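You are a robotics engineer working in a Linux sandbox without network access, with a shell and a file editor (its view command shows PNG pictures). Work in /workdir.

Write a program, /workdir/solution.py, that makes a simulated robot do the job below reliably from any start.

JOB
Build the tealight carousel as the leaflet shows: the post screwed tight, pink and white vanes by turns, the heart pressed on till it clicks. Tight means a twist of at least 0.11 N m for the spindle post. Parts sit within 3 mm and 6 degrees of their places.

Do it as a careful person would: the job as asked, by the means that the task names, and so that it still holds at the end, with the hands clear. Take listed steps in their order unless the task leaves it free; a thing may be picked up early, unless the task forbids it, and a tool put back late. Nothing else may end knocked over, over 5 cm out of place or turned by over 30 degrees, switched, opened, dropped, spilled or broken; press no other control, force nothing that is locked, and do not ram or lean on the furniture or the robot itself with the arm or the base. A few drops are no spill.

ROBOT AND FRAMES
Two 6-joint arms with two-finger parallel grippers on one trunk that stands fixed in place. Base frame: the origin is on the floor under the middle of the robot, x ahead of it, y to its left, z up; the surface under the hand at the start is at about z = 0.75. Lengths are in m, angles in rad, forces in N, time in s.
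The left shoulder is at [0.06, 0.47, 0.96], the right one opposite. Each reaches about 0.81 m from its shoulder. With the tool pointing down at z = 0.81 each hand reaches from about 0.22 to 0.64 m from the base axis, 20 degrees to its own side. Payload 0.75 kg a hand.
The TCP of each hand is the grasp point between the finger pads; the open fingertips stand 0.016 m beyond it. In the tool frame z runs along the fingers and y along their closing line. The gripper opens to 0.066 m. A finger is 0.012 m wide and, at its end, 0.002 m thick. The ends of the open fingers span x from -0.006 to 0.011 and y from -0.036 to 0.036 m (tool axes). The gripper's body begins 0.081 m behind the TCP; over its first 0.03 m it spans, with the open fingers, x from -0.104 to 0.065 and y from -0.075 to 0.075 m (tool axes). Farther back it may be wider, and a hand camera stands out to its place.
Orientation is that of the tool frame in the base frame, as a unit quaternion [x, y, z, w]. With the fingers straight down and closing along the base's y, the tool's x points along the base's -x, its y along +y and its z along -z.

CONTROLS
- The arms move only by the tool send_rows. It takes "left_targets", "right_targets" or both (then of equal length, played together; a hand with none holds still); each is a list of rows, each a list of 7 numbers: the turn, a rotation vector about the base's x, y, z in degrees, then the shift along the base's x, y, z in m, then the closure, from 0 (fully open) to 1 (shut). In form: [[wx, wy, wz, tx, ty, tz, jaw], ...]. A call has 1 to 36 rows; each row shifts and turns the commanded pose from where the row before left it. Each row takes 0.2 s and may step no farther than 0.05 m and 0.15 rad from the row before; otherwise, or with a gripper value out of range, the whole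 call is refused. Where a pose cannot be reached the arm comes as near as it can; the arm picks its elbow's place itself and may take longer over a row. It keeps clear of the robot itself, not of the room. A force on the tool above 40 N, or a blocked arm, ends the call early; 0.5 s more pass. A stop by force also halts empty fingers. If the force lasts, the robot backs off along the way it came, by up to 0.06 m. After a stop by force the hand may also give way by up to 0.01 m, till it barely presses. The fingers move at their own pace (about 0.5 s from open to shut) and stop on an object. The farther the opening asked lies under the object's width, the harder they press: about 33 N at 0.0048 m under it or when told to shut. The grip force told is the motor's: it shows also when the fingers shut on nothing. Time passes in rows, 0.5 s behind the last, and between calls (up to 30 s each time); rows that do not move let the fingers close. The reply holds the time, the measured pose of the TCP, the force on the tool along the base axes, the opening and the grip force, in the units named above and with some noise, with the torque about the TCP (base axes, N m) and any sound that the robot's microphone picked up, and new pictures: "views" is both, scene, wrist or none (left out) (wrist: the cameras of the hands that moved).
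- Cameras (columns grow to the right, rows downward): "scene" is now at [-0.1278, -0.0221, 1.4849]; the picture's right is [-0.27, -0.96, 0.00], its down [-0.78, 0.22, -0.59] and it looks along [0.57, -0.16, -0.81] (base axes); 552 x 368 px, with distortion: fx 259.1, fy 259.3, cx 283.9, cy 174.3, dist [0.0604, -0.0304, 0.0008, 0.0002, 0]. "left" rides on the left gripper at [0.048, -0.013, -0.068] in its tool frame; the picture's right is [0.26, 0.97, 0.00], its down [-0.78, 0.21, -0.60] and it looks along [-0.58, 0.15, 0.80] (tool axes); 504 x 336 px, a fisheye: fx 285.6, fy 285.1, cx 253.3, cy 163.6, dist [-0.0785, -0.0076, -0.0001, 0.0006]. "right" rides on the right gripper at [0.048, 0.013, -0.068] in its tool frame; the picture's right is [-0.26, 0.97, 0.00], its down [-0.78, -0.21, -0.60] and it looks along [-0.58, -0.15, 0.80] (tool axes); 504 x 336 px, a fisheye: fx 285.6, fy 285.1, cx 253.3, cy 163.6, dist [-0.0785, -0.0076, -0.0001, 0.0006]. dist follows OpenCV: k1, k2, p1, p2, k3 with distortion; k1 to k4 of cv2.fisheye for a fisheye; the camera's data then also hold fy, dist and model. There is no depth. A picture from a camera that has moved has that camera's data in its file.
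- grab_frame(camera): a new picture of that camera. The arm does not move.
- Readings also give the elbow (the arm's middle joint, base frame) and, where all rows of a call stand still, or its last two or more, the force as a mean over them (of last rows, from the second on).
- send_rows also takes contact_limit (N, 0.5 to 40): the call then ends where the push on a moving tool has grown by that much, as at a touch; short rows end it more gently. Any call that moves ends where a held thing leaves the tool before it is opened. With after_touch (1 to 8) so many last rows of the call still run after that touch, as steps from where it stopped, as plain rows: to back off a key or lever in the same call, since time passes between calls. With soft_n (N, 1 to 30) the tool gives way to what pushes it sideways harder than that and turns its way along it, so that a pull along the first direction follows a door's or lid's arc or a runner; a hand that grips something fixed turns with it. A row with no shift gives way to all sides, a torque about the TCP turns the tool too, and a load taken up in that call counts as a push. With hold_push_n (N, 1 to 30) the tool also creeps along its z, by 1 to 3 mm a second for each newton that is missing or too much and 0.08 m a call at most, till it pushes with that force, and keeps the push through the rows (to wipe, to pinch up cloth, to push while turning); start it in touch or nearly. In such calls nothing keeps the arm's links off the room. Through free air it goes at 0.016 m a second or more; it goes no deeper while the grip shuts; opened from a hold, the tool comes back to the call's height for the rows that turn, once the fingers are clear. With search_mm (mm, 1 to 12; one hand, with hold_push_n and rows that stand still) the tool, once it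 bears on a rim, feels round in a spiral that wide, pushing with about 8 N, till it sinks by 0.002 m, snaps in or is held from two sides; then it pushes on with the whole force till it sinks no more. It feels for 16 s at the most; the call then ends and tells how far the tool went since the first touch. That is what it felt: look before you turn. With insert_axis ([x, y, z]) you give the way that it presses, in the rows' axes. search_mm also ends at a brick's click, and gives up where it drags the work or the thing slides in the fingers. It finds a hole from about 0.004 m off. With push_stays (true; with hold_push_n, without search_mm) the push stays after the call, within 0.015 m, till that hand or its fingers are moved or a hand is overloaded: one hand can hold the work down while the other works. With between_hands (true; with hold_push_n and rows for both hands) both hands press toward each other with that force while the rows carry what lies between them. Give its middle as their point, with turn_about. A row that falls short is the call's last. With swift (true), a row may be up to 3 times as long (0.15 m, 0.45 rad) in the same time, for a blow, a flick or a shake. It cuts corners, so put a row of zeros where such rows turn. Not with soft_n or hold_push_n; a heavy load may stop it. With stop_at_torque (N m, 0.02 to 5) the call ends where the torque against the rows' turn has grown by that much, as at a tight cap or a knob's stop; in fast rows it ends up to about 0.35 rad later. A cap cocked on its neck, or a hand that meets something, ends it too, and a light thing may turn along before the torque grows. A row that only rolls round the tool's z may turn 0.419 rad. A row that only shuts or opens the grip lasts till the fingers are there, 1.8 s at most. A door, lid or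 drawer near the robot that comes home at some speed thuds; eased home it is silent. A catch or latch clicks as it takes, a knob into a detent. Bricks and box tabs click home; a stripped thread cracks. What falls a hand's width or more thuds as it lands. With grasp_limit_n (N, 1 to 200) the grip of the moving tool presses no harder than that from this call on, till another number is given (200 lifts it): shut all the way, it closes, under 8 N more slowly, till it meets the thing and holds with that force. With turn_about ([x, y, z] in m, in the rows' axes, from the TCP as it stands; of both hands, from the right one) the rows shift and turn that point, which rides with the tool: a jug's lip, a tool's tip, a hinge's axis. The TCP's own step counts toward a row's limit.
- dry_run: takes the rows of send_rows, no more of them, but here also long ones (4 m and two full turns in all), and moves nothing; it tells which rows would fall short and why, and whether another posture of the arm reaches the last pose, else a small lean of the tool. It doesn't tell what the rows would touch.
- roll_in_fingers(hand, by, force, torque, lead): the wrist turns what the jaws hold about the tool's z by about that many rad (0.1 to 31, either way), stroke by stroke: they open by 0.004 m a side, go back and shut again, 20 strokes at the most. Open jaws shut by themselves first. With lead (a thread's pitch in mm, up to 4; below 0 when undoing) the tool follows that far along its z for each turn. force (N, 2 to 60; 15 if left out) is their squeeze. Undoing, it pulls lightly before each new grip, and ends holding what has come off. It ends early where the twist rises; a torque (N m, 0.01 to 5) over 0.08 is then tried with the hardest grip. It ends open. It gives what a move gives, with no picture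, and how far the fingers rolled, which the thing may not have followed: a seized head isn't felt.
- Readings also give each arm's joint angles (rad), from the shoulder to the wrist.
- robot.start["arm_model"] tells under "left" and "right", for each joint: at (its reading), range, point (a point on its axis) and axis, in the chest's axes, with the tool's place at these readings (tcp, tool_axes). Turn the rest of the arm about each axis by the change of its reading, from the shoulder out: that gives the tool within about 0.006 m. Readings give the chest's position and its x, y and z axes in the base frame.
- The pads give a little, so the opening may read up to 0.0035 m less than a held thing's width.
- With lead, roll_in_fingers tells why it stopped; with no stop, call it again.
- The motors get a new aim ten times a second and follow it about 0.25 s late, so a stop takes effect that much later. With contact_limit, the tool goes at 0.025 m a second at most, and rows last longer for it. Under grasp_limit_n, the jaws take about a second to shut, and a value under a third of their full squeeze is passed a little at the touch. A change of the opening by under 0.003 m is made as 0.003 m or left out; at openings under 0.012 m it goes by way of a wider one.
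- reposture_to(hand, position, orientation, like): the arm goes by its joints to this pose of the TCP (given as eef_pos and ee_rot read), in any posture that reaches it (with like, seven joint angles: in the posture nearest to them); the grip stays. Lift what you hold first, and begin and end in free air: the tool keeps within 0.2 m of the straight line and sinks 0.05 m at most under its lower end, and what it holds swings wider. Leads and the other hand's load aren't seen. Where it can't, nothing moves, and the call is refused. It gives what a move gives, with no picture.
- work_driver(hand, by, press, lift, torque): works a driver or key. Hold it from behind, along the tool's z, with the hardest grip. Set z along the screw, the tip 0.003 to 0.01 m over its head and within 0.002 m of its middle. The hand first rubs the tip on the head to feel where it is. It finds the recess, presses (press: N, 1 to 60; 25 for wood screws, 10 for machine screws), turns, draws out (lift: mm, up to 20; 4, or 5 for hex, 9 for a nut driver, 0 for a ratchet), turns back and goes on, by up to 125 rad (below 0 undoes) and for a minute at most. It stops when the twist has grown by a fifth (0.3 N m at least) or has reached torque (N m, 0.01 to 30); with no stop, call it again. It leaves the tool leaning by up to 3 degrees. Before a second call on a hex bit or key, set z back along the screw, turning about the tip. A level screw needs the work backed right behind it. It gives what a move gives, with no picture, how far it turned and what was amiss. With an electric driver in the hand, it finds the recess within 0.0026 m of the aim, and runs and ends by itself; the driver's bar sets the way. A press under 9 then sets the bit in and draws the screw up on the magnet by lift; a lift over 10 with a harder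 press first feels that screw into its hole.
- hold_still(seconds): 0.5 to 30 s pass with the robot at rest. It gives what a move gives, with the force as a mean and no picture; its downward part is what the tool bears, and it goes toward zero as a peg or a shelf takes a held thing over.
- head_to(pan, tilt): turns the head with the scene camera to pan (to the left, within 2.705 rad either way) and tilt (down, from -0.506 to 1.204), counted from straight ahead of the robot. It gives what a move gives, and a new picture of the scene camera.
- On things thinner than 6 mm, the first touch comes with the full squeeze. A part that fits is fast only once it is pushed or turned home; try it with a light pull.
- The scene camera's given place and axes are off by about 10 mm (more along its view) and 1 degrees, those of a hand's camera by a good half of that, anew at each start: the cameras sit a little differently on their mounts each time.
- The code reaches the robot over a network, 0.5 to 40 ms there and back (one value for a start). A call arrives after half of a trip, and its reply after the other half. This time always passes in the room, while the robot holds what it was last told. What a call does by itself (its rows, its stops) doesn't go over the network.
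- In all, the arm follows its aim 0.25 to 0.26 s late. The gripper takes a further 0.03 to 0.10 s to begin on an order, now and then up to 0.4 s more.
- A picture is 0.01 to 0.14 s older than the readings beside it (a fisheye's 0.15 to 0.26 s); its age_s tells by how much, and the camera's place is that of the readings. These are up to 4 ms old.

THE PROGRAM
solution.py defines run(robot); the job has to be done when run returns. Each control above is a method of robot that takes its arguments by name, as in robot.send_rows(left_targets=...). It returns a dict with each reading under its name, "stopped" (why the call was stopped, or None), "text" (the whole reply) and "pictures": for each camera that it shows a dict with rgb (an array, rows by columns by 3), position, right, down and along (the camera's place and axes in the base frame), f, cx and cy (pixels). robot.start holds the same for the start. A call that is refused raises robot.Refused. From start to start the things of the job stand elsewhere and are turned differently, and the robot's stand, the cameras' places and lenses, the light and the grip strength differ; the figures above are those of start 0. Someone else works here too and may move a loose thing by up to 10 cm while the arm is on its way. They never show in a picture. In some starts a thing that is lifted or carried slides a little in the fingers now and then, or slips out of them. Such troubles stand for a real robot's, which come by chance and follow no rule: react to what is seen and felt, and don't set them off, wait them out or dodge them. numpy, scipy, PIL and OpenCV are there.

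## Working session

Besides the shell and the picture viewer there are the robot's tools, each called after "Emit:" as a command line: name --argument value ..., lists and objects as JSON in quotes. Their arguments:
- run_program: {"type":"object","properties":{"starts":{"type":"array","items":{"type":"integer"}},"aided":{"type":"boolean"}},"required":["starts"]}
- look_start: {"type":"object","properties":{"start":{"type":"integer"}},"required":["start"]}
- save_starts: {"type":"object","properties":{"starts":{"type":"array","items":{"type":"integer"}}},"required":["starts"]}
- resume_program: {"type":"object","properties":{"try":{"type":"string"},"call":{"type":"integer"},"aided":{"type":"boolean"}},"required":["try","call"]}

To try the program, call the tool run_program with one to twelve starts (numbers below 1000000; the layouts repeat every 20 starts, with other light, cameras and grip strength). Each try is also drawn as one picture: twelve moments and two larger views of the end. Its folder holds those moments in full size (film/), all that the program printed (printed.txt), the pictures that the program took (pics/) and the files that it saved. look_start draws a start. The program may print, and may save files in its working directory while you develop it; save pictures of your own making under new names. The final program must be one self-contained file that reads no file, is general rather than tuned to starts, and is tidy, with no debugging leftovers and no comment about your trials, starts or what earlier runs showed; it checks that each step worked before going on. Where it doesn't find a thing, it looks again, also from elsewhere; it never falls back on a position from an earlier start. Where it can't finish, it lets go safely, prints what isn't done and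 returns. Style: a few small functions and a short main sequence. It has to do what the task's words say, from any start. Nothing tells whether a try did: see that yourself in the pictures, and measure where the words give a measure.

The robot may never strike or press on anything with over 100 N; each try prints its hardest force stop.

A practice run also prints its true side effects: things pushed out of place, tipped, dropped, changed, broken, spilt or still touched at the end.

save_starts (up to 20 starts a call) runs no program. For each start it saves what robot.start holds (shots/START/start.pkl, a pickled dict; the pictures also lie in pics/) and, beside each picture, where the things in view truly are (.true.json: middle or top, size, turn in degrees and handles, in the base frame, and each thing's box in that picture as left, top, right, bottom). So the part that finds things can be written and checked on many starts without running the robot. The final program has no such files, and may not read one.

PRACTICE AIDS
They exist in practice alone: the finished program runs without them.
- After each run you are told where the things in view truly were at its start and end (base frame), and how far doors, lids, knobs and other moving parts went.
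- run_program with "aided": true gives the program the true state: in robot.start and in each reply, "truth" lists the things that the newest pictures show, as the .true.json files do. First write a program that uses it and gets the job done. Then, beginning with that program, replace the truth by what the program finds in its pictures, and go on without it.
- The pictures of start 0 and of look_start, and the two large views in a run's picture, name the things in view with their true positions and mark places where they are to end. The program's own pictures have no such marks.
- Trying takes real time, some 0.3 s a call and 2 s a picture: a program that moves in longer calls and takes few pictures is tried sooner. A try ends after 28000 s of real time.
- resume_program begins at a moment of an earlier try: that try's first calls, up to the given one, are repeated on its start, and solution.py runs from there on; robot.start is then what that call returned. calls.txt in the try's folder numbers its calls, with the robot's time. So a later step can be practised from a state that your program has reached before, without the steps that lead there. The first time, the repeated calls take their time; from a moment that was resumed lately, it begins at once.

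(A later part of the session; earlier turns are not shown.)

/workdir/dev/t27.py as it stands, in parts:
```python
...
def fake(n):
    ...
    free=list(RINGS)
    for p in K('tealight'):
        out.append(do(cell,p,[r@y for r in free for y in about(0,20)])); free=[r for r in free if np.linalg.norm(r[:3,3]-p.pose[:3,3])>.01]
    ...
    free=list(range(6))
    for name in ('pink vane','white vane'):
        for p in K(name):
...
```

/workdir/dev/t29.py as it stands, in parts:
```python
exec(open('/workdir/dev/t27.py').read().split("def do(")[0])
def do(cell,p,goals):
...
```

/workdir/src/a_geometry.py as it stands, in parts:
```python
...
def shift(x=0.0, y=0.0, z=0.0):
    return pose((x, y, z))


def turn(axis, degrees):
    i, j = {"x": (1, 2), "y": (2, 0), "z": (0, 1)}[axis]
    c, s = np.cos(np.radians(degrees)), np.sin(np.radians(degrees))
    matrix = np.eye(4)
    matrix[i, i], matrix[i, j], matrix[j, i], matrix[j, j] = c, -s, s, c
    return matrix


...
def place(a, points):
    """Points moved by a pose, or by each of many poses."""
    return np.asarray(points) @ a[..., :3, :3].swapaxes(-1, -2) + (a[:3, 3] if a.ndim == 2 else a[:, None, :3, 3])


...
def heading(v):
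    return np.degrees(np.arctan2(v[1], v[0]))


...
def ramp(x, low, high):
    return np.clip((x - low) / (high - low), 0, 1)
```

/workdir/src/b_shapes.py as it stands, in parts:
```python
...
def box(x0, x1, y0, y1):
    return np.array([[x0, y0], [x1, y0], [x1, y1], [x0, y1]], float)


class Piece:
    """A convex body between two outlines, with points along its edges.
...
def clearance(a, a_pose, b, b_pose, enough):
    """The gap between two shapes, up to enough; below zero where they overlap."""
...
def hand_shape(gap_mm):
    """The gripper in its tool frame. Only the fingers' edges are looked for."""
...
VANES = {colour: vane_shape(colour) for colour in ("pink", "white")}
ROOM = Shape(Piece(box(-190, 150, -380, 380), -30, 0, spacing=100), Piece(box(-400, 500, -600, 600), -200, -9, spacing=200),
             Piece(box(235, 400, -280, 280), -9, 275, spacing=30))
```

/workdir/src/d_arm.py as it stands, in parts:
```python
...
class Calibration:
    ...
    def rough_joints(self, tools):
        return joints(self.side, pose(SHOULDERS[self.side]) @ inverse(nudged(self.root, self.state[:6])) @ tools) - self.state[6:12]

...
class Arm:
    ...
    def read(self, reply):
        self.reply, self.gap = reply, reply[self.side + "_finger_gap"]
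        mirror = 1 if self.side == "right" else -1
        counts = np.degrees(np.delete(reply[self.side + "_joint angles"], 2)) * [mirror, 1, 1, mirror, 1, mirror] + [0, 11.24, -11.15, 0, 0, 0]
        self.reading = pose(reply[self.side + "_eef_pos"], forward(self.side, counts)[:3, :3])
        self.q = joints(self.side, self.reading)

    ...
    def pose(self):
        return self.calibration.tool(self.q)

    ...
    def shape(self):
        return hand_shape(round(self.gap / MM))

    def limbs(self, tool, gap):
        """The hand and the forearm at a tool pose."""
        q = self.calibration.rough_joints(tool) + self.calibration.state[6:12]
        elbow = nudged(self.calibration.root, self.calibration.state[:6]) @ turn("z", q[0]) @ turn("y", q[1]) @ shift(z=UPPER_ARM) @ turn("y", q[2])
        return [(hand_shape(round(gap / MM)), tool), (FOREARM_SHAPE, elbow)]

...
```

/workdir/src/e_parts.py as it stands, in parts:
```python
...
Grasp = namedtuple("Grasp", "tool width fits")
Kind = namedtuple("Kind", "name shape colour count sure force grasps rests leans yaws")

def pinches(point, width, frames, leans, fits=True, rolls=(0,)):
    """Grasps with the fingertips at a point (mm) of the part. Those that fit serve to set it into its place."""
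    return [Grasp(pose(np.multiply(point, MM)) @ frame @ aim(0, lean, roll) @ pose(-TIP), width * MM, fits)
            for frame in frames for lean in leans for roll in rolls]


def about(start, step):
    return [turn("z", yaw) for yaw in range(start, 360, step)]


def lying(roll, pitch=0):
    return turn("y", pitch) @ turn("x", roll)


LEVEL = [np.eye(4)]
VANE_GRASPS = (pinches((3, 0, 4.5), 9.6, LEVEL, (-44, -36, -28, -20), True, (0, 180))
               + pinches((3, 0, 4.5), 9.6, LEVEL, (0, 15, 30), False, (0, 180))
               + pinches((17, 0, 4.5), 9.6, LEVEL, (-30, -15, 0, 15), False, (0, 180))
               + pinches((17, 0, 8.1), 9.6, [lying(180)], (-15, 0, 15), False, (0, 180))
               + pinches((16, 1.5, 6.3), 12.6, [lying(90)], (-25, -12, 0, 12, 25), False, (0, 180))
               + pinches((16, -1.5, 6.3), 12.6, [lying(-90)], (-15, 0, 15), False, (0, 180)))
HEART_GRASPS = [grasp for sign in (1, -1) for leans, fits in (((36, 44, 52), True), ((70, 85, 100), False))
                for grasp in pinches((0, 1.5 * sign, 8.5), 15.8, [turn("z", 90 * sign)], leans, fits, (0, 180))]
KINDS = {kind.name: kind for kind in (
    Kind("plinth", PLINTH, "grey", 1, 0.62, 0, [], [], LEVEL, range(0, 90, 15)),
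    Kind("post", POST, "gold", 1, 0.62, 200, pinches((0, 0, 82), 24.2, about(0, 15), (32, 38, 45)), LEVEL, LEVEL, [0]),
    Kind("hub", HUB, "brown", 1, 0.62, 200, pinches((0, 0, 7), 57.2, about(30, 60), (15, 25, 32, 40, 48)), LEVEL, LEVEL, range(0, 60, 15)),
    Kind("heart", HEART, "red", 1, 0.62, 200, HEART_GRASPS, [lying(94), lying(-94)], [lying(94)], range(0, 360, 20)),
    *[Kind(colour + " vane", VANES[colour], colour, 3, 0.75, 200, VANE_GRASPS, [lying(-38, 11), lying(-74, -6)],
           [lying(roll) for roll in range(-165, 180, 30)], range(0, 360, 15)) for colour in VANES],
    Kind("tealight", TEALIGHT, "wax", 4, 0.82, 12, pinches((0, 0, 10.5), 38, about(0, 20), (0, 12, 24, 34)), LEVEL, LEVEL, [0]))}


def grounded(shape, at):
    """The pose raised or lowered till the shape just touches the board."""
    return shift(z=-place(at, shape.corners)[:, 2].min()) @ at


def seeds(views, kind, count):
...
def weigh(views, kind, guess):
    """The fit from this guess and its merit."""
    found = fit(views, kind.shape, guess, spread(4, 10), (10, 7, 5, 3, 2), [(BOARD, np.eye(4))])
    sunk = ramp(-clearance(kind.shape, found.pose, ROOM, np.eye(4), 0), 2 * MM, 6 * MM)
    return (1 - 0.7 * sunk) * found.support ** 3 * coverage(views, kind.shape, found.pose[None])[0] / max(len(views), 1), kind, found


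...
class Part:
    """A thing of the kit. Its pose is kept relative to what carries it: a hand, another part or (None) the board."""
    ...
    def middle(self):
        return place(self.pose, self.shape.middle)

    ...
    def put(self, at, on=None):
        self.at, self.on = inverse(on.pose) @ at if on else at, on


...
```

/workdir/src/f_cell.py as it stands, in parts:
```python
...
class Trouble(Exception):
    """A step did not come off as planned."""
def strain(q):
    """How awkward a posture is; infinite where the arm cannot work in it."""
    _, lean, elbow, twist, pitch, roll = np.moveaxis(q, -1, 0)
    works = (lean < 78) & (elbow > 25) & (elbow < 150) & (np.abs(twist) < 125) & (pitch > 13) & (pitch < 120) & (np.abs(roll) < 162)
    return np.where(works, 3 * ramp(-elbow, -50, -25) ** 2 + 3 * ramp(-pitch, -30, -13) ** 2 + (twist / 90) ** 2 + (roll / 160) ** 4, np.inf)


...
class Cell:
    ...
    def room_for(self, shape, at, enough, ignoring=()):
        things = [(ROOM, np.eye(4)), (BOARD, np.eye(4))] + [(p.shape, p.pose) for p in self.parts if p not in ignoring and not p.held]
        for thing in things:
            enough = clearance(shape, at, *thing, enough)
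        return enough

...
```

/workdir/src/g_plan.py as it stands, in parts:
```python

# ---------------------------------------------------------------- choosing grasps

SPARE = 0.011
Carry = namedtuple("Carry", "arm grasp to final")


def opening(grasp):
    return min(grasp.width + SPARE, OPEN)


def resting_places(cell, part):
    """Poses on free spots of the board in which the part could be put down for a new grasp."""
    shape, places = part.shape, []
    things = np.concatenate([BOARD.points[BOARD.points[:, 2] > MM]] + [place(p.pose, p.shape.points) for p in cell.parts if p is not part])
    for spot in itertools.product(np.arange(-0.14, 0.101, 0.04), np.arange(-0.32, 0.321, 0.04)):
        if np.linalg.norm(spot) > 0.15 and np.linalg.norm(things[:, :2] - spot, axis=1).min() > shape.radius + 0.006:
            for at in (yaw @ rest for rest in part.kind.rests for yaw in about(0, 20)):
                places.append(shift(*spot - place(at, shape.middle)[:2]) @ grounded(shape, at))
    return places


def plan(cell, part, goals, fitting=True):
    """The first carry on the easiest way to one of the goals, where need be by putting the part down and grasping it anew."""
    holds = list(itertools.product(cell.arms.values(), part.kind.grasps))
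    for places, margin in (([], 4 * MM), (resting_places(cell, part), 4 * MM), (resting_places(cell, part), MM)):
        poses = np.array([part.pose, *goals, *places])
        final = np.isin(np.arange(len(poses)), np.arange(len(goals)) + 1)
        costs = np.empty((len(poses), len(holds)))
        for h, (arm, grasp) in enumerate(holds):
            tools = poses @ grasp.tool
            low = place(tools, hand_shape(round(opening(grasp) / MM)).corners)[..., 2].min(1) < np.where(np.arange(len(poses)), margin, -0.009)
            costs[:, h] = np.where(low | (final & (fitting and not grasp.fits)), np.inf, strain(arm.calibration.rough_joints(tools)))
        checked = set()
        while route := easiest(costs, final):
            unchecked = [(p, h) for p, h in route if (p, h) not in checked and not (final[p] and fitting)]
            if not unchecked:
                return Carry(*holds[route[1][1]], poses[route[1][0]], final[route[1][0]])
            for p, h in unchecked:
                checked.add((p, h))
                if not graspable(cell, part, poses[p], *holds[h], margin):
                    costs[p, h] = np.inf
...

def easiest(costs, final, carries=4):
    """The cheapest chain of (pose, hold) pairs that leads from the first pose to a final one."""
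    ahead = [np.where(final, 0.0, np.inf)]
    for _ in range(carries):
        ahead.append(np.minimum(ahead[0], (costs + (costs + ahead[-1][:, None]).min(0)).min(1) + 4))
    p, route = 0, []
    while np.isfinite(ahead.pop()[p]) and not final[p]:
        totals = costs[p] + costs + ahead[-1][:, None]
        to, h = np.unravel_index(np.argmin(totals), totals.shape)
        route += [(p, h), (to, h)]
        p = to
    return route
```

```bash
cd /workdir && cat > dev/t30.py <<'EOF'
exec(open('/workdir/dev/t27.py').read().split("def do(")[0])
def desc(p): u=p.pose[2]; return '%s(%d@%d,%d)'%(p.kind.name[0],np.degrees(np.arctan2(u[1],u[2])),*p.middle[:2]*1000)
def do(cell,p,goals,fitting=True):
    s=''
    for k in range(5):
        try: c=plan(cell,p,goals,fitting)
        except Trouble: s+='FAIL'+desc(p); break
        s+=c.arm.side[0].upper()+('' if c.final else '>'); st=max(strain(c.arm.calibration.rough_joints(np.array([p.pose@c.grasp.tool,c.to@c.grasp.tool])))); p.put(c.to)
        if st>2: s+='!'
        if c.final: break
    return s
GOALS={'hub':[shift(z=.119)@y for y in about(0,10)],'heart':[shift(z=.15)@y for y in about(90,180)]}
GOALS['pink vane']=GOALS['white vane']=[g@SOCKETS[0] for g in GOALS['hub']]
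def make_room(cell,out):
    g=Part(KINDS['plinth']._replace(shape=CAROUSEL),np.eye(4))
    for p in list(cell.parts):
        if p.kind.name in GOALS and p.kind.name!='hub':
            keep=cell.parts; cell.parts=[q for q in keep if q.kind.name not in('post','hub')]+[g]
            try: plan(cell,p,GOALS[p.kind.name]); blocked=False
            except Trouble: blocked=True
            cell.parts=keep
            if blocked: d=desc(p); out.append(d+do(cell,p,[a for a in resting_places(cell,p) if abs(place(a,p.shape.middle)[1])>.19],False))
for n in map(int,sys.argv[1:]):
    cell=fake(n); t0=time.time(); out=[]; K=lambda k:[p for p in cell.parts if p.kind.name==k]
    cell.parts=[Part(KINDS['plinth'],np.eye(4))]+cell.parts
    for p,r in zip(K('tealight'),RINGS): p.put(r)
    make_room(cell,out); out.append('|'); K('post')[0].put(shift(z=.0215)); make_room(cell,out); out.append('|')
    hub=K('hub')[0]; out.append('hub '+do(cell,hub,GOALS['hub']))
    g=Part(KINDS['plinth']._replace(shape=CAROUSEL),np.eye(4)); cell.parts.append(g)
    for name in ('pink vane','white vane'):
        for p in K(name): out.append(name[0]+do(cell,p,GOALS[name])); cell.parts.remove(p)
    out.append('heart '+do(cell,K('heart')[0],GOALS['heart']))
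    print(n,' '.join(out),'%.0fs'%(time.time()-t0),flush=True)
EOF
export OMP_NUM_THREADS=1; (python3 dev/t30.py 0 1 2 3 4 5 6 7 8 9 > /tmp/a.txt 2>&1 & python3 dev/t30.py 10 11 12 13 14 15 16 17 18 19 > /tmp/b.txt 2>&1; wait); cat /tmp/a.txt /tmp/b.txt
```

```text
0 p(-74@-30,-113)R w(-74@60,226)FAILw(-74@60,226) | w(-74@60,226)FAILw(-74@60,226) | hub R pR>R pL>R pR>R>R wR>R wFAILw(-74@60,226) wL>L heart R>R 16s
1 h(94@126,-316)FAILh(94@126,-316) p(-74@0,-176)R! | h(94@126,-316)FAILh(94@126,-316) | hub R>L pR pL>L pR>R! wL>L wR>L wL>L heart FAILh(94@126,-316) 14s
2 p(-71@-41,-141)R w(-74@-12,119)L | | hub R pL>L pR>R pR>R wL>L wL>L wR heart R 9s
3 p(-74@33,-127)R | | hub R pR>R pL>L pR>R>R wL>L wL>L wR>R heart R>R 13s
4 | | hub R pR>!L pL pR>L wL>L wL>L wR! heart L 8s
5 w(-74@-53,145)FAILw(-74@-53,145) | w(-74@-53,145)FAILw(-74@-53,145) | hub R pR>R pL pR>R>R wL>L wR>R wFAILw(-74@-53,145) heart R 14s
6 h(94@134,75)FAILh(94@134,75) p(-74@-19,-139)R | h(94@134,75)FAILh(94@134,75) | hub R pL>L pR>L>L pR>R wR>R wL>L wL heart FAILh(94@134,75) 11s
7 w(-74@-38,122)L | | hub R pL>L pR pR>R>R wL>L wR>R wL heart R 8s
8 h(94@22,-122)R w(-37@41,-241)FAILw(-37@41,-241) | w(-37@41,-241)FAILw(-37@41,-241) | hub R pL>R>R>R pR>R pR wFAILw(-37@41,-241) wL>R wL>R heart R 12s
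9 | | hub R>L pL>L pR>L pR>L wL>L wL>L wR>L heart R>!L 10s
10 | | hub R pL>L pR>R>R pR>R wL>L>L wL>L wR>R heart R>L 13s
11 w(-73@-90,321)FAILw(-73@-90,321) | w(-73@-90,321)FAILw(-73@-90,321) | hub R pL>L pR>R pR>R wL>L wR wFAILw(-73@-90,321) heart R 8s
12 | | hub R pL>L pR>R pR wR>R wL>L wL>R heart R 15s
13 w(-38@-47,144)FAILw(-38@-47,144) | w(-38@-47,144)FAILw(-38@-47,144) | hub R pR>R pR>R pL>L wFAILw(-38@-47,144) wL>L wR>R>R heart R 10s
14 p(-74@-10,-115)R w(-73@24,153)FAILw(-73@24,153) w(-37@16,-233)R | w(-73@24,153)FAILw(-73@24,153) | hub R pR>R pR>R pL>L wFAILw(-73@24,153) wL>L wR>R heart R 9s
15 | | hub R>L pR>L>L pL pR>L wL>L wL>L wR>L heart R>L 9s
16 h(96@113,35)FAILh(96@113,35) | h(96@113,35)FAILh(96@113,35) | hub R pL>L pR>L pR>L wL>L wL>L wR>L heart FAILh(96@113,35) 10s
17 h(94@124,28)FAILh(94@124,28) | h(94@124,28)FAILh(94@124,28) | hub R pL>L pR>L pR>L wL wL wR>L heart FAILh(94@124,28) 12s
18 h(94@25,-111)R | | hub R pL pR pR>R>R wL>L wR>R wL heart R>R 8s
19 p(-74@-46,-149)FAILp(-74@-46,-149) p(-30@-95,-323)FAILp(-30@-95,-323) w(168@-80,334)FAILw(168@-80,334) | p(-74@-46,-149)FAILp(-74@-46,-149) p(-30@-95,-323)FAILp(-30@-95,-323) w(168@-80,334)FAILw(168@-80,334) | hub R pL>L pFAILp(-74@-46,-149) pFAILp(-30@-95,-323) wL>L wFAILw(168@-80,334) wR>R heart R 16s
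```

```bash
cd /workdir && cat > dev/t31.py <<'EOF'
exec(open('/workdir/dev/t27.py').read().split("def do(")[0])
for n,x,y in [(0,60,226),(1,126,-316),(5,-53,145),(6,134,75),(8,41,-241),(11,-90,321),(13,-47,144),(14,24,153),(16,113,35),(17,124,28),(19,-46,-149),(19,-95,-323),(19,-80,334)]:
    cell=fake(n); K=lambda k:[p for p in cell.parts if p.kind.name==k]
    cell.parts=[Part(KINDS['plinth'],np.eye(4))]+cell.parts
    for p,r in zip(K('tealight'),RINGS): p.put(r)
    p=min(cell.parts,key=lambda p:np.linalg.norm(p.middle[:2]*1000-[x,y])); R=[]
    for arm in cell.arms.values():
        for gi,g in enumerate(p.kind.grasps):
            T=p.pose@g.tool; s=strain(arm.calibration.rough_joints(T))
            if np.isfinite(s):
                c=[[cell.room_for(*l,.02,[p])*1000 for l in arm.limbs(T@shift(z=-b),opening(g))] for b in (0,.012,.03,.05)]
                R.append((np.min(c),arm.side[0],gi,round(float(s),1),np.round(c).astype(int).T.tolist()))
    print(n,p.kind.name,x,y,'yaw %d'%heading(p.pose[:3,0]),len(R)); 
    for r in sorted(R,reverse=True)[:3]: print('    ',r[1:])
EOF
python3 dev/t31.py
```

```text
0 white vane 60 226 yaw 54 7
     ('l', 15, 2.2, [[-28, -24, -19, -14], [20, 20, 20, 20]])
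     ('l', 14, 1.9, [[-28, -25, -20, -15], [20, 20, 20, 20]])
     ('l', 3, 2.0, [[-30, -27, -22, -17], [20, 20, 20, 20]])
1 heart 126 -316 yaw 36 0
5 white vane -53 145 yaw 7 26
     ('l', 36, 0.4, [[-3, 2, 15, 20], [20, 20, 20, 20]])
     ('l', 37, 0.4, [[-3, 2, 15, 20], [20, 20, 20, 20]])
     ('l', 34, 0.2, [[-3, 2, 19, 20], [20, 20, 20, 20]])
6 heart 134 75 yaw 38 0
8 white vane 41 -241 yaw -94 4
     ('r', 34, 1.7, [[-8, -7, 4, 13], [20, 20, 20, 20]])
     ('r', 35, 1.2, [[-13, -9, 4, 13], [20, 20, 20, 20]])
     ('r', 37, 0.7, [[-16, -10, 1, 11], [20, 20, 20, 20]])
11 white vane -90 321 yaw 179 18
     ('l', 33, 0.1, [[-4, 4, 20, 20], [20, 20, 20, 20]])
     ('l', 31, 0.1, [[-4, 4, 20, 20], [20, 20, 20, 20]])
     ('l', 35, 0.1, [[-4, 2, 19, 20], [20, 20, 20, 20]])
13 white vane -47 144 yaw 4 10
     ('r', 36, 1.6, [[-2, 3, 11, 17], [20, 20, 20, 20]])
     ('r', 37, 2.2, [[-2, 3, 11, 20], [20, 20, 20, 20]])
     ('l', 12, 4.3, [[-4, -1, 11, 20], [20, 20, 20, 20]])
14 white vane 24 153 yaw 72 6
     ('l', 20, 2.2, [[-34, -31, -26, -22], [20, 20, 20, 20]])
     ('l', 10, 2.1, [[-35, -32, -28, -23], [20, 20, 20, 20]])
     ('l', 21, 1.8, [[-35, -32, -28, -23], [20, 20, 20, 20]])
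16 heart 113 35 yaw 30 0
17 heart 124 28 yaw 113 0
19 pink vane -46 -149 yaw -25 10
     ('r', 37, 0.4, [[0, 4, 10, 20], [20, 20, 20, 20]])
     ('r', 36, 0.8, [[0, 4, 10, 20], [20, 20, 20, 20]])
     ('r', 35, 0.1, [[-1, 3, 13, 20], [20, 20, 20, 20]])
19 pink vane -95 -323 yaw -97 28
     ('r', 34, 1.4, [[-1, 8, 18, 20], [20, 20, 20, 20]])
     ('r', 35, 1.3, [[-1, 7, 18, 20], [20, 20, 20, 20]])
     ('r', 33, 2.0, [[-2, 4, 13, 20], [20, 20, 20, 20]])
19 white vane -80 334 yaw -166 12
     ('l', 25, 0.0, [[3, 9, 15, 20], [20, 20, 20, 20]])
     ('l', 24, 0.5, [[3, 9, 15, 20], [20, 20, 20, 20]])
     ('l', 26, 0.7, [[2, 10, 16, 20], [20, 20, 20, 20]])
```

```bash
cd /workdir && python3 - <<'EOF'
def sub(f,a,b):
    s=open(f).read(); assert s.count(a)>=1,(f,a); open(f,'w').write(s.replace(a,b))
f='src/e_parts.py'
s=open(f).read(); i=s.index('LEVEL = '); j=s.index('def grounded')
s=s[:i]+'''LEVEL = [np.eye(4)]
EITHER_WAY = (0, 180)
VANE_GRASPS = (pinches((3, 0, 4.5), 9.6, LEVEL, (-44, -36, -28, -20), True, EITHER_WAY)
               + pinches((3, 0, 4.5), 9.6, LEVEL, (0, 15, 30), False, EITHER_WAY)
               + pinches((17, 0, 4.5), 9.6, LEVEL, (-30, -15, 0, 15), False, EITHER_WAY)
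               + pinches((17, 0, 8.1), 9.6, [lying(180)], (-15, 0, 15), False, EITHER_WAY)
               + pinches((16, 1.5, 6.3), 12.6, [lying(90)], (-30, -15, 0, 15, 30), False, EITHER_WAY)
               + pinches((24, 1.5, 6.3), 12.6, [lying(90)], (-30, -15, 0, 15, 30), False, EITHER_WAY)
               + pinches((16, -1.5, 6.3), 12.6, [lying(-90)], (-15, 0, 15), False, EITHER_WAY))
HEART_GRASPS = [grasp for sign in (1, -1) for grasp in (
    pinches((0, 1.5 * sign, 8.5), 15.8, [turn("z", 90 * sign)], (36, 44, 52), True, EITHER_WAY)
    + pinches((0, 1.5 * sign, 8.5), 15.8, [turn("z", 90 * sign)], (70, 85, 100, 115, 130, 142), False, EITHER_WAY)
    + pinches((0, 2 * sign, 21), 42.4, [lying(90 * sign)], (-48, -35, -20, 20, 35, 48), False, EITHER_WAY))]
KINDS = {kind.name: kind for kind in (
    Kind("plinth", PLINTH, "grey", 1, 0.62, 0, [], [], LEVEL, range(0, 90, 15)),
    Kind("post", POST, "gold", 1, 0.62, 200, pinches((0, 0, 82), 24.2, about(0, 15), (32, 38, 45)), LEVEL, LEVEL, [0]),
    Kind("hub", HUB, "brown", 1, 0.62, 200, pinches((0, 0, 7), 57.2, about(30, 60), (15, 25, 32, 40, 48)), LEVEL, LEVEL, range(0, 60, 15)),
    Kind("heart", HEART, "red", 1, 0.62, 200, HEART_GRASPS, [lying(94), lying(-94)], [lying(94)], range(0, 360, 20)),
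    *[Kind(colour + " vane", VANES[colour], colour, 3, 0.75, 200, VANE_GRASPS, [lying(-38, 11), lying(-74, -6), lying(31), lying(133)],
           [lying(roll) for roll in range(-165, 180, 30)], range(0, 360, 15), (0, 12, -12, -25)) for colour in VANES],
    Kind("tealight", TEALIGHT, "wax", 4, 0.82, 14, pinches((0, 0, 10.5), 38, about(0, 20), (0, 12, 24, 34)), LEVEL, LEVEL, [0]))}


'''+s[j:]
s=s.replace('''grasps rests leans yaws")''','''grasps rests leans yaws rolls", defaults=[(0,)])''')
open(f,'w').write(s)
f='src/g_plan.py'
s=open(f).read(); j=s.index('def easiest')
s='''

# ---------------------------------------------------------------- choosing grasps

Carry = namedtuple("Carry", "arm grasp gap roll to final")


def rolled(degrees):
    """A vane turns like this about its bar when fingers shut on it askew, or let it go short of its rest."""
    return shift(z=6.3 * MM) @ turn("x", degrees) @ shift(z=-6.3 * MM)


def resting_places(cell, part):
    """Poses on free spots of the board in which the part could be put down for a new grasp."""
    shape = part.shape
    things = np.concatenate([BOARD.points[BOARD.points[:, 2] > MM]] + [place(p.pose, p.shape.points) for p in cell.parts if p is not part])
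    spots = [spot for spot in itertools.product(np.arange(-0.13, 0.111, 0.04), np.arange(-0.32, 0.321, 0.04))
             if np.linalg.norm(spot) > 0.15 and np.linalg.norm(things[:, :2] - spot, axis=1).min() > shape.radius + 0.006]
    poses = [grounded(shape, yaw @ rest @ pose(-shape.middle)) for rest in part.kind.rests for yaw in about(0, 20)]
    return [shift(*spot) @ at for spot in spots for at in poses]


def hold_costs(poses, arm, grasp, gap, floor):
    """How awkward the grasp is with the part in each of the poses."""
    tools, costs = poses @ grasp.tool, np.full(len(poses), np.inf)
    fair = np.flatnonzero(tools[:, 2, 2] < -0.45)
    fair = fair[(tools[fair, 2, :3] @ hand_shape(round(gap / MM)).corners.T).min(1) + tools[fair, 2, 3] > floor[fair]]
    costs[fair] = strain(arm.calibration.rough_joints(tools[fair]))
    return costs


def graspable(cell, part, at, arm, grasp, gap, margin):
    """Whether the open hand can come in and out with the part lying at a pose."""
    return all(cell.room_for(*limb, 2 * margin, [part]) >= margin for back in (0, 0.012, 0.03, 0.05)
               for limb in arm.limbs(at @ grasp.tool @ shift(z=-back), gap))


def plan(cell, part, goals, fitting=True):
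    """The first carry on the easiest way to one of the goals, where need be by putting the part down and grasping it anew."""
    holds, rolls, places = list(itertools.product(cell.arms.values(), part.kind.grasps)), part.kind.rolls, resting_places(cell, part)
    for stops, spare, margin in (([], 11 * MM, 4 * MM), (places, 11 * MM, 4 * MM), (places, 7 * MM, MM)):
        poses = np.array([part.pose, *goals, *stops])
        final = np.isin(np.arange(len(poses)), np.arange(len(goals)) + 1)
        gaps = [min(grasp.width + spare, OPEN) for _, grasp in holds]
        floor = np.where(np.arange(len(poses)), margin, -0.009)
        costs = np.dstack([np.transpose([hold_costs(poses @ rolled(roll), *hold, gap, floor) for hold, gap in zip(holds, gaps)])
                           + (roll / 14) ** 2 for roll in rolls])
        costs[final, :, 1:] = np.inf
        costs[np.ix_(final, [fitting and not grasp.fits for _, grasp in holds])] = np.inf
        best, checked = costs.min(2), set()
        while route := [(p, h, costs[p, h].argmin()) for p, h in easiest(best, final)]:
            for p, h, r in route:
                if (p, h, r) not in checked and not (final[p] and fitting):
                    checked.add((p, h, r))
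                    if not graspable(cell, part, poses[p] @ rolled(rolls[r]), *holds[h], gaps[h], margin):
                        costs[p, h, r] = np.inf
                        best[p, h] = costs[p, h].min()
                        break
            else:
                (_, h, first), (p, _, second) = route[:2]
                return Carry(*holds[h], gaps[h], rolled(rolls[first]), poses[p] @ rolled(rolls[second]), final[p])
    raise Trouble("no grasp takes the %s to its place" % part.kind.name)


'''+s[j:]
open(f,'w').write(s)
s=open('dev/t30.py').read()
s=s.replace("np.array([p.pose@c.grasp.tool,c.to@c.grasp.tool])))); p.put(c.to)","np.array([p.pose@c.roll@c.grasp.tool,c.to@c.grasp.tool])))); s+='r'*int(c.roll[1,1]<.99)+'t'*int(c.gap<c.grasp.width+.008 and c.gap<OPEN); p.put(c.to)\n        if 'vane' in p.kind.name and not (c.final and fitting): p.put(max([c.to@rolled(-r) for r in p.kind.rolls],key=lambda a:max(a[2,:3]@r[2,:3] for r in p.kind.rests)))")
open('dev/t30.py','w').write(s)
EOF
export OMP_NUM_THREADS=1; (timeout 550 python3 dev/t30.py 0 1 2 3 4 5 6 7 8 9 > /tmp/a.txt 2>&1 & timeout 550 python3 dev/t30.py 10 11 12 13 14 15 16 17 18 19 > /tmp/b.txt 2>&1; wait); cat /tmp/a.txt /tmp/b.txt
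```

```text
0 | | hub R pR>tRr pL>R pR>R wR>R wL>rRr wL>R heart R>tRt 10s
1 | | hub R>L pR pL>L pR>rtRr wL>L wR>R wL>rL heart R>tR>tLt 9s
2 w(-74@-12,119)Lr | | hub R pLr pR>rR pR>R wL>L wL>L wR heart Rt 9s
3 | | hub R pR>rtR pL>rL pR>R wL>Lr wL>Lr wR>R heart R>tRt 12s
4 | | hub R pR>Rr pL pR>R wL>L wL>rL wR! heart Lt 9s
5 w(-74@-53,145)FAILw(-74@-53,145) | w(-74@-53,145)FAILw(-74@-53,145) | hub R pR>L pL pR>R wL>L wR>R wFAILw(-74@-53,145) heart Rt 16s
6 p(-74@-19,-139)R | | hub R pL>rL pR>R pR>rR wR>R wL>rL wL heart L>tLt 10s
7 w(-74@-38,122)L | | hub R pL>R pR pRrt wL>Lr wR>R wLr heart Rt 9s
8 h(94@22,-122)R | | hub R pL>R pRrt pR>R wR>rR wL>R wL>R heart R>tRt 10s
9 | | hub R>L pL>L pRr pR>tRr wL>L wL>rL wR>R heart R>tLt 13s
10 | | hub R pL>L pRrt! pR>R wLrt wL>L wR>rR heart R>tLt 15s
11 w(-73@-90,321)FAILw(-73@-90,321) | w(-73@-90,321)FAILw(-73@-90,321) | hub R pL>R pR>R pR>R wL>L wR wFAILw(-73@-90,321) heart R 16s
12 | | hub R pL>R pRrt pR wR>rR wL>rLr wL>L heart Rt 10s
13 w(-38@-47,144)Rt! | | hub R pR>R pR>R pL>L wR>R wL>Lr wR>R heart Rt 11s
14 | | hub R pR>t!R pRr pL>L wL>rL wL>L wR>rR heart R 9s
15 | | hub R>L pR>Rr pL pR>tRr wL>L wL>L wR>R heart R>tLt 13s
16 h(96@113,35)Lt | | hub R pL>L pR>Lr pR>tRr wL>L wL>rL wR>R heart L>tLt 16s
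17 h(94@124,28)FAILh(94@124,28) | h(94@124,28)FAILh(94@124,28) | hub R pL>L pR>R pR>tRr wL wL wRr! heart FAILh(94@124,28) 13s
18 h(94@25,-111)R | | hub R pL pRr pRrt wL>L wR>R wL heart R>tRt 10s
19 w(168@-80,334)FAILw(168@-80,334) | w(168@-80,334)FAILw(168@-80,334) | hub R pL>L pR>tL>L pR>rtRr wL>rL wFAILw(168@-80,334) wR>R heart Rt 24s
```

```bash
cd /workdir && python3 - <<'EOF'
def sub(f,a,b):
    s=open(f).read(); assert s.count(a)>=1,(f,a); open(f,'w').write(s.replace(a,b))
sub('src/e_parts.py','''               + pinches((16, -1.5, 6.3)''','''               + pinches((58, -5.3, 3.6), 1.8, [lying(118)], (-25, 0, 25), False, EITHER_WAY)
               + pinches((16, -1.5, 6.3)''')
sub('src/e_parts.py','ramp(-clearance(kind.shape, found.pose, ROOM, np.eye(4), 0), 2 * MM, 6 * MM)','ramp(-clearance(kind.shape, found.pose, ROOM, np.eye(4), 0), 0, 4 * MM)')
sub('src/b_shapes.py','Piece(box(-190, 150, -380, 380), -30, 0, spacing=100), Piece(box(-400, 500, -600, 600), -200, -9, spacing=200)','Piece(box(-190, 150, -380, 380), -30, -2, spacing=100), Piece(box(-400, 500, -600, 600), -200, -11, spacing=200)')
sub('src/g_plan.py','floor = np.where(np.arange(len(poses)), margin, -0.009)','floor = np.where(np.arange(len(poses)) | (part.middle[2] > 0), 2 * MM, -9 * MM)')
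sub('src/g_plan.py','np.arange(len(poses)) | (part.middle[2] > 0), 2 * MM','np.arange(len(poses)), 2 * MM')
s=open('dev/t31.py').read()
s=s.replace("[(0,60,226),(1,126,-316),(5,-53,145),(6,134,75),(8,41,-241),(11,-90,321),(13,-47,144),(14,24,153),(16,113,35),(17,124,28),(19,-46,-149),(19,-95,-323),(19,-80,334)]","[(17,124,28),(16,113,35),(19,-80,334)]").replace("opening(g)","g.width+.007").replace("[:3]: print","[:5]: print")
s+='''
    print(cell.board if hasattr(cell,'board') else '',[a.shoulder for a in cell.arms.values()])
    if n==19:
        P=np.array(resting_places(cell,p)); N=18*4; rest=(np.arange(len(P))%N)//18
        for roll in p.kind.rolls:
          for r in range(4): print(roll,r,[gi for gi,g in enumerate(p.kind.grasps) if gi%2==0 and np.isfinite(hold_costs(P[rest==r]@rolled(roll),cell.arms['left'],g,g.width+.007,np.full((rest==r).sum(),.002))).any()])
'''
open('dev/t31.py','w').write(s)
EOF
python3 dev/t31.py
```

```text
17 heart 124 28 yaw 113 4
     ('l', 51, 1.4, [[0, -4, -12, -13], [11, 16, 20, 20]])
     ('l', 50, 1.3, [[-23, -21, -14, -16], [5, 12, 20, 20]])
     ('l', 48, 0.6, [[-23, -26, -29, -32], [14, 20, 20, 20]])
     ('l', 49, 0.5, [[-28, -22, -25, -32], [15, 20, 20, 20]])
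 [array([-0.454,  0.368,  0.201]), array([-0.43 , -0.571,  0.201])]
16 heart 113 35 yaw 30 6
     ('l', 43, 1.5, [[2, 4, 4, 3], [20, 20, 20, 20]])
     ('l', 42, 1.3, [[-1, 0, 1, 7], [20, 20, 20, 20]])
     ('l', 44, 0.1, [[-9, -9, -8, -17], [20, 20, 20, 20]])
     ('l', 46, 0.7, [[-15, -19, -19, -17], [20, 20, 20, 20]])
     ('l', 47, 0.7, [[-15, -19, -19, -13], [20, 20, 20, 20]])
 [array([-0.429,  0.395,  0.201]), array([-0.429, -0.545,  0.201])]
19 white vane -80 334 yaw -166 16
     ('l', 25, 0.0, [[4, 10, 16, 20], [20, 20, 20, 20]])
     ('l', 24, 0.5, [[4, 10, 16, 20], [20, 20, 20, 20]])
     ('l', 26, 0.7, [[3, 11, 17, 20], [20, 20, 20, 20]])
     ('l', 23, 0.1, [[3, 8, 14, 20], [20, 20, 20, 20]])
     ('l', 27, 0.0, [[3, 12, 17, 20], [20, 20, 20, 20]])
 [array([-0.427,  0.435,  0.201]), array([-0.427, -0.505,  0.201])]
0 0 [4, 6, 8, 10, 12, 16, 18, 20, 34, 36, 44, 46]
0 1 [28, 30, 32, 34, 36, 38, 40, 42, 44, 46, 48, 50, 52]
0 2 [0, 2, 4, 6, 8, 10, 12, 14, 16, 18, 20]
0 3 []
12 0 [4, 6, 8, 10, 12, 14, 16, 18, 20]
12 1 [28, 30, 32, 34, 38, 40, 42, 44, 46, 50]
12 2 [2, 4, 6, 8, 10, 12, 14, 16, 18, 20, 54, 56, 58]
12 3 []
-12 0 [8, 10, 12, 18, 20, 30, 32, 34, 36, 40, 42, 44, 46]
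-12 1 [28, 30, 32, 34, 36, 38, 40, 42, 44, 46, 48, 50, 52]
-12 2 [0, 2, 4, 6, 8, 10, 12, 14, 16, 18, 20]
-12 3 []
-25 0 [28, 30, 32, 34, 36, 38, 40, 42, 44, 46]
-25 1 [28, 30, 32, 34, 36, 38, 40, 42, 44, 46, 48, 50, 52]
-25 2 [0, 2, 4, 6, 8, 10, 12, 14, 16, 18, 20]
-25 3 [56]
```

```bash
cd /workdir && ls -la . src dev
```

```text
.:
total 52
drwxr-xr-x 10 agent agent 4096 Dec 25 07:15 .
drwxr-xr-x 22 root  root  4096 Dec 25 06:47 ..
drwxr-xr-x  2 agent agent 4096 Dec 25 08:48 d4
drwxr-xr-x  2 agent agent 4096 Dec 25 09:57 dev
drwxr-xr-x  2 agent agent 4096 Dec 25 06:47 pics
drwxr-xr-x 48 agent agent 4096 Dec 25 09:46 runs
drwxr-xr-x 22 agent agent 4096 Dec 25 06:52 shots
-rw-r--r--  1 agent agent 1601 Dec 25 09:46 solution.py
drwxr-xr-x  2 agent agent 4096 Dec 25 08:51 src
drwxr-xr-x  3 agent agent 4096 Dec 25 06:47 start0
drwxr-xr-x  2 agent agent 4096 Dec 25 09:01 v

dev:
total 164
drwxr-xr-x  2 agent agent 4096 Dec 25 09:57 .
drwxr-xr-x 10 agent agent 4096 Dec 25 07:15 ..
-rw-r--r--  1 agent agent 4543 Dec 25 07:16 ba.py
-rw-r--r--  1 agent agent 1685 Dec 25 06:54 base0.py
-rw-r--r--  1 agent agent 2775 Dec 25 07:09 base1.py
-rw-r--r--  1 agent agent 1389 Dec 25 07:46 lib.py
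-rw-r--r--  1 agent agent 1987 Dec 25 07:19 models.py
-rw-r--r--  1 agent agent  549 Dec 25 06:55 mont.py
-rw-r--r--  1 agent agent 1224 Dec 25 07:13 plot.py
-rw-r--r--  1 agent agent 1553 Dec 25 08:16 replay.py
-rw-r--r--  1 agent agent  817 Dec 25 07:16 t1.py
-rw-r--r--  1 agent agent 1290 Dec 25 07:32 t10.py
-rw-r--r--  1 agent agent 2466 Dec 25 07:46 t11.py
-rw-r--r--  1 agent agent  651 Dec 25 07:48 t12.py
-rw-r--r--  1 agent agent  457 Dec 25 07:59 t13.py
-rw-r--r--  1 agent agent 1246 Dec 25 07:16 t2.py
-rw-r--r--  1 agent agent  500 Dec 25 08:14 t20.py
-rw-r--r--  1 agent agent 1828 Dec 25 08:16 t21.py
-rw-r--r--  1 agent agent  678 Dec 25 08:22 t22.py
-rw-r--r--  1 agent agent  894 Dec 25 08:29 t23.py
-rw-r--r--  1 agent agent  839 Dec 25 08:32 t24.py
-rw-r--r--  1 agent agent  601 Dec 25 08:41 t25.py
-rw-r--r--  1 agent agent 1556 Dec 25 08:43 t26.py
-rw-r--r--  1 agent agent 2190 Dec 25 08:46 t27.py
-rw-r--r--  1 agent agent 1128 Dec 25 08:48 t28.py
-rw-r--r--  1 agent agent 1285 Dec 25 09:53 t29.py
-rw-r--r--  1 agent agent 1494 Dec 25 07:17 t3.py
-rw-r--r--  1 agent agent 2313 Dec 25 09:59 t30.py
-rw-r--r--  1 agent agent 1367 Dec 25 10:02 t31.py
-rw-r--r--  1 agent agent 1387 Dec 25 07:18 t4.py
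-rw-r--r--  1 agent agent 2014 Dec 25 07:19 t5.py
-rw-r--r--  1 agent agent 2283 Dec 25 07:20 t6.py
-rw-r--r--  1 agent agent 1169 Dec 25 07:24 t7.py
-rw-r--r--  1 agent agent  367 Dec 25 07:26 t8.py
-rw-r--r--  1 agent agent 1131 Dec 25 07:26 t9.py
-rw-r--r--  1 agent agent 9305 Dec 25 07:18 v0.py
-rw-r--r--  1 agent agent 2989 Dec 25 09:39 wrap.py
-rw-r--r--  1 agent agent 3507 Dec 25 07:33 x1.py

src:
total 80
drwxr-xr-x  2 agent agent  4096 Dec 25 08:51 .
drwxr-xr-x 10 agent agent  4096 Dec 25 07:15 ..
-rw-r--r--  1 agent agent  2579 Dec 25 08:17 a_geometry.py
-rw-r--r--  1 agent agent  9096 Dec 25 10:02 b_shapes.py
-rw-r--r--  1 agent agent  7805 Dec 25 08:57 c_vision.py
-rw-r--r--  1 agent agent 13109 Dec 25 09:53 d_arm.py
-rw-r--r--  1 agent agent  7725 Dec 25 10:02 e_parts.py
-rw-r--r--  1 agent agent  7269 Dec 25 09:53 f_cell.py
-rw-r--r--  1 agent agent  4178 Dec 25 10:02 g_plan.py
-rw-r--r--  1 agent agent  6383 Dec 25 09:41 h_skills.py
```

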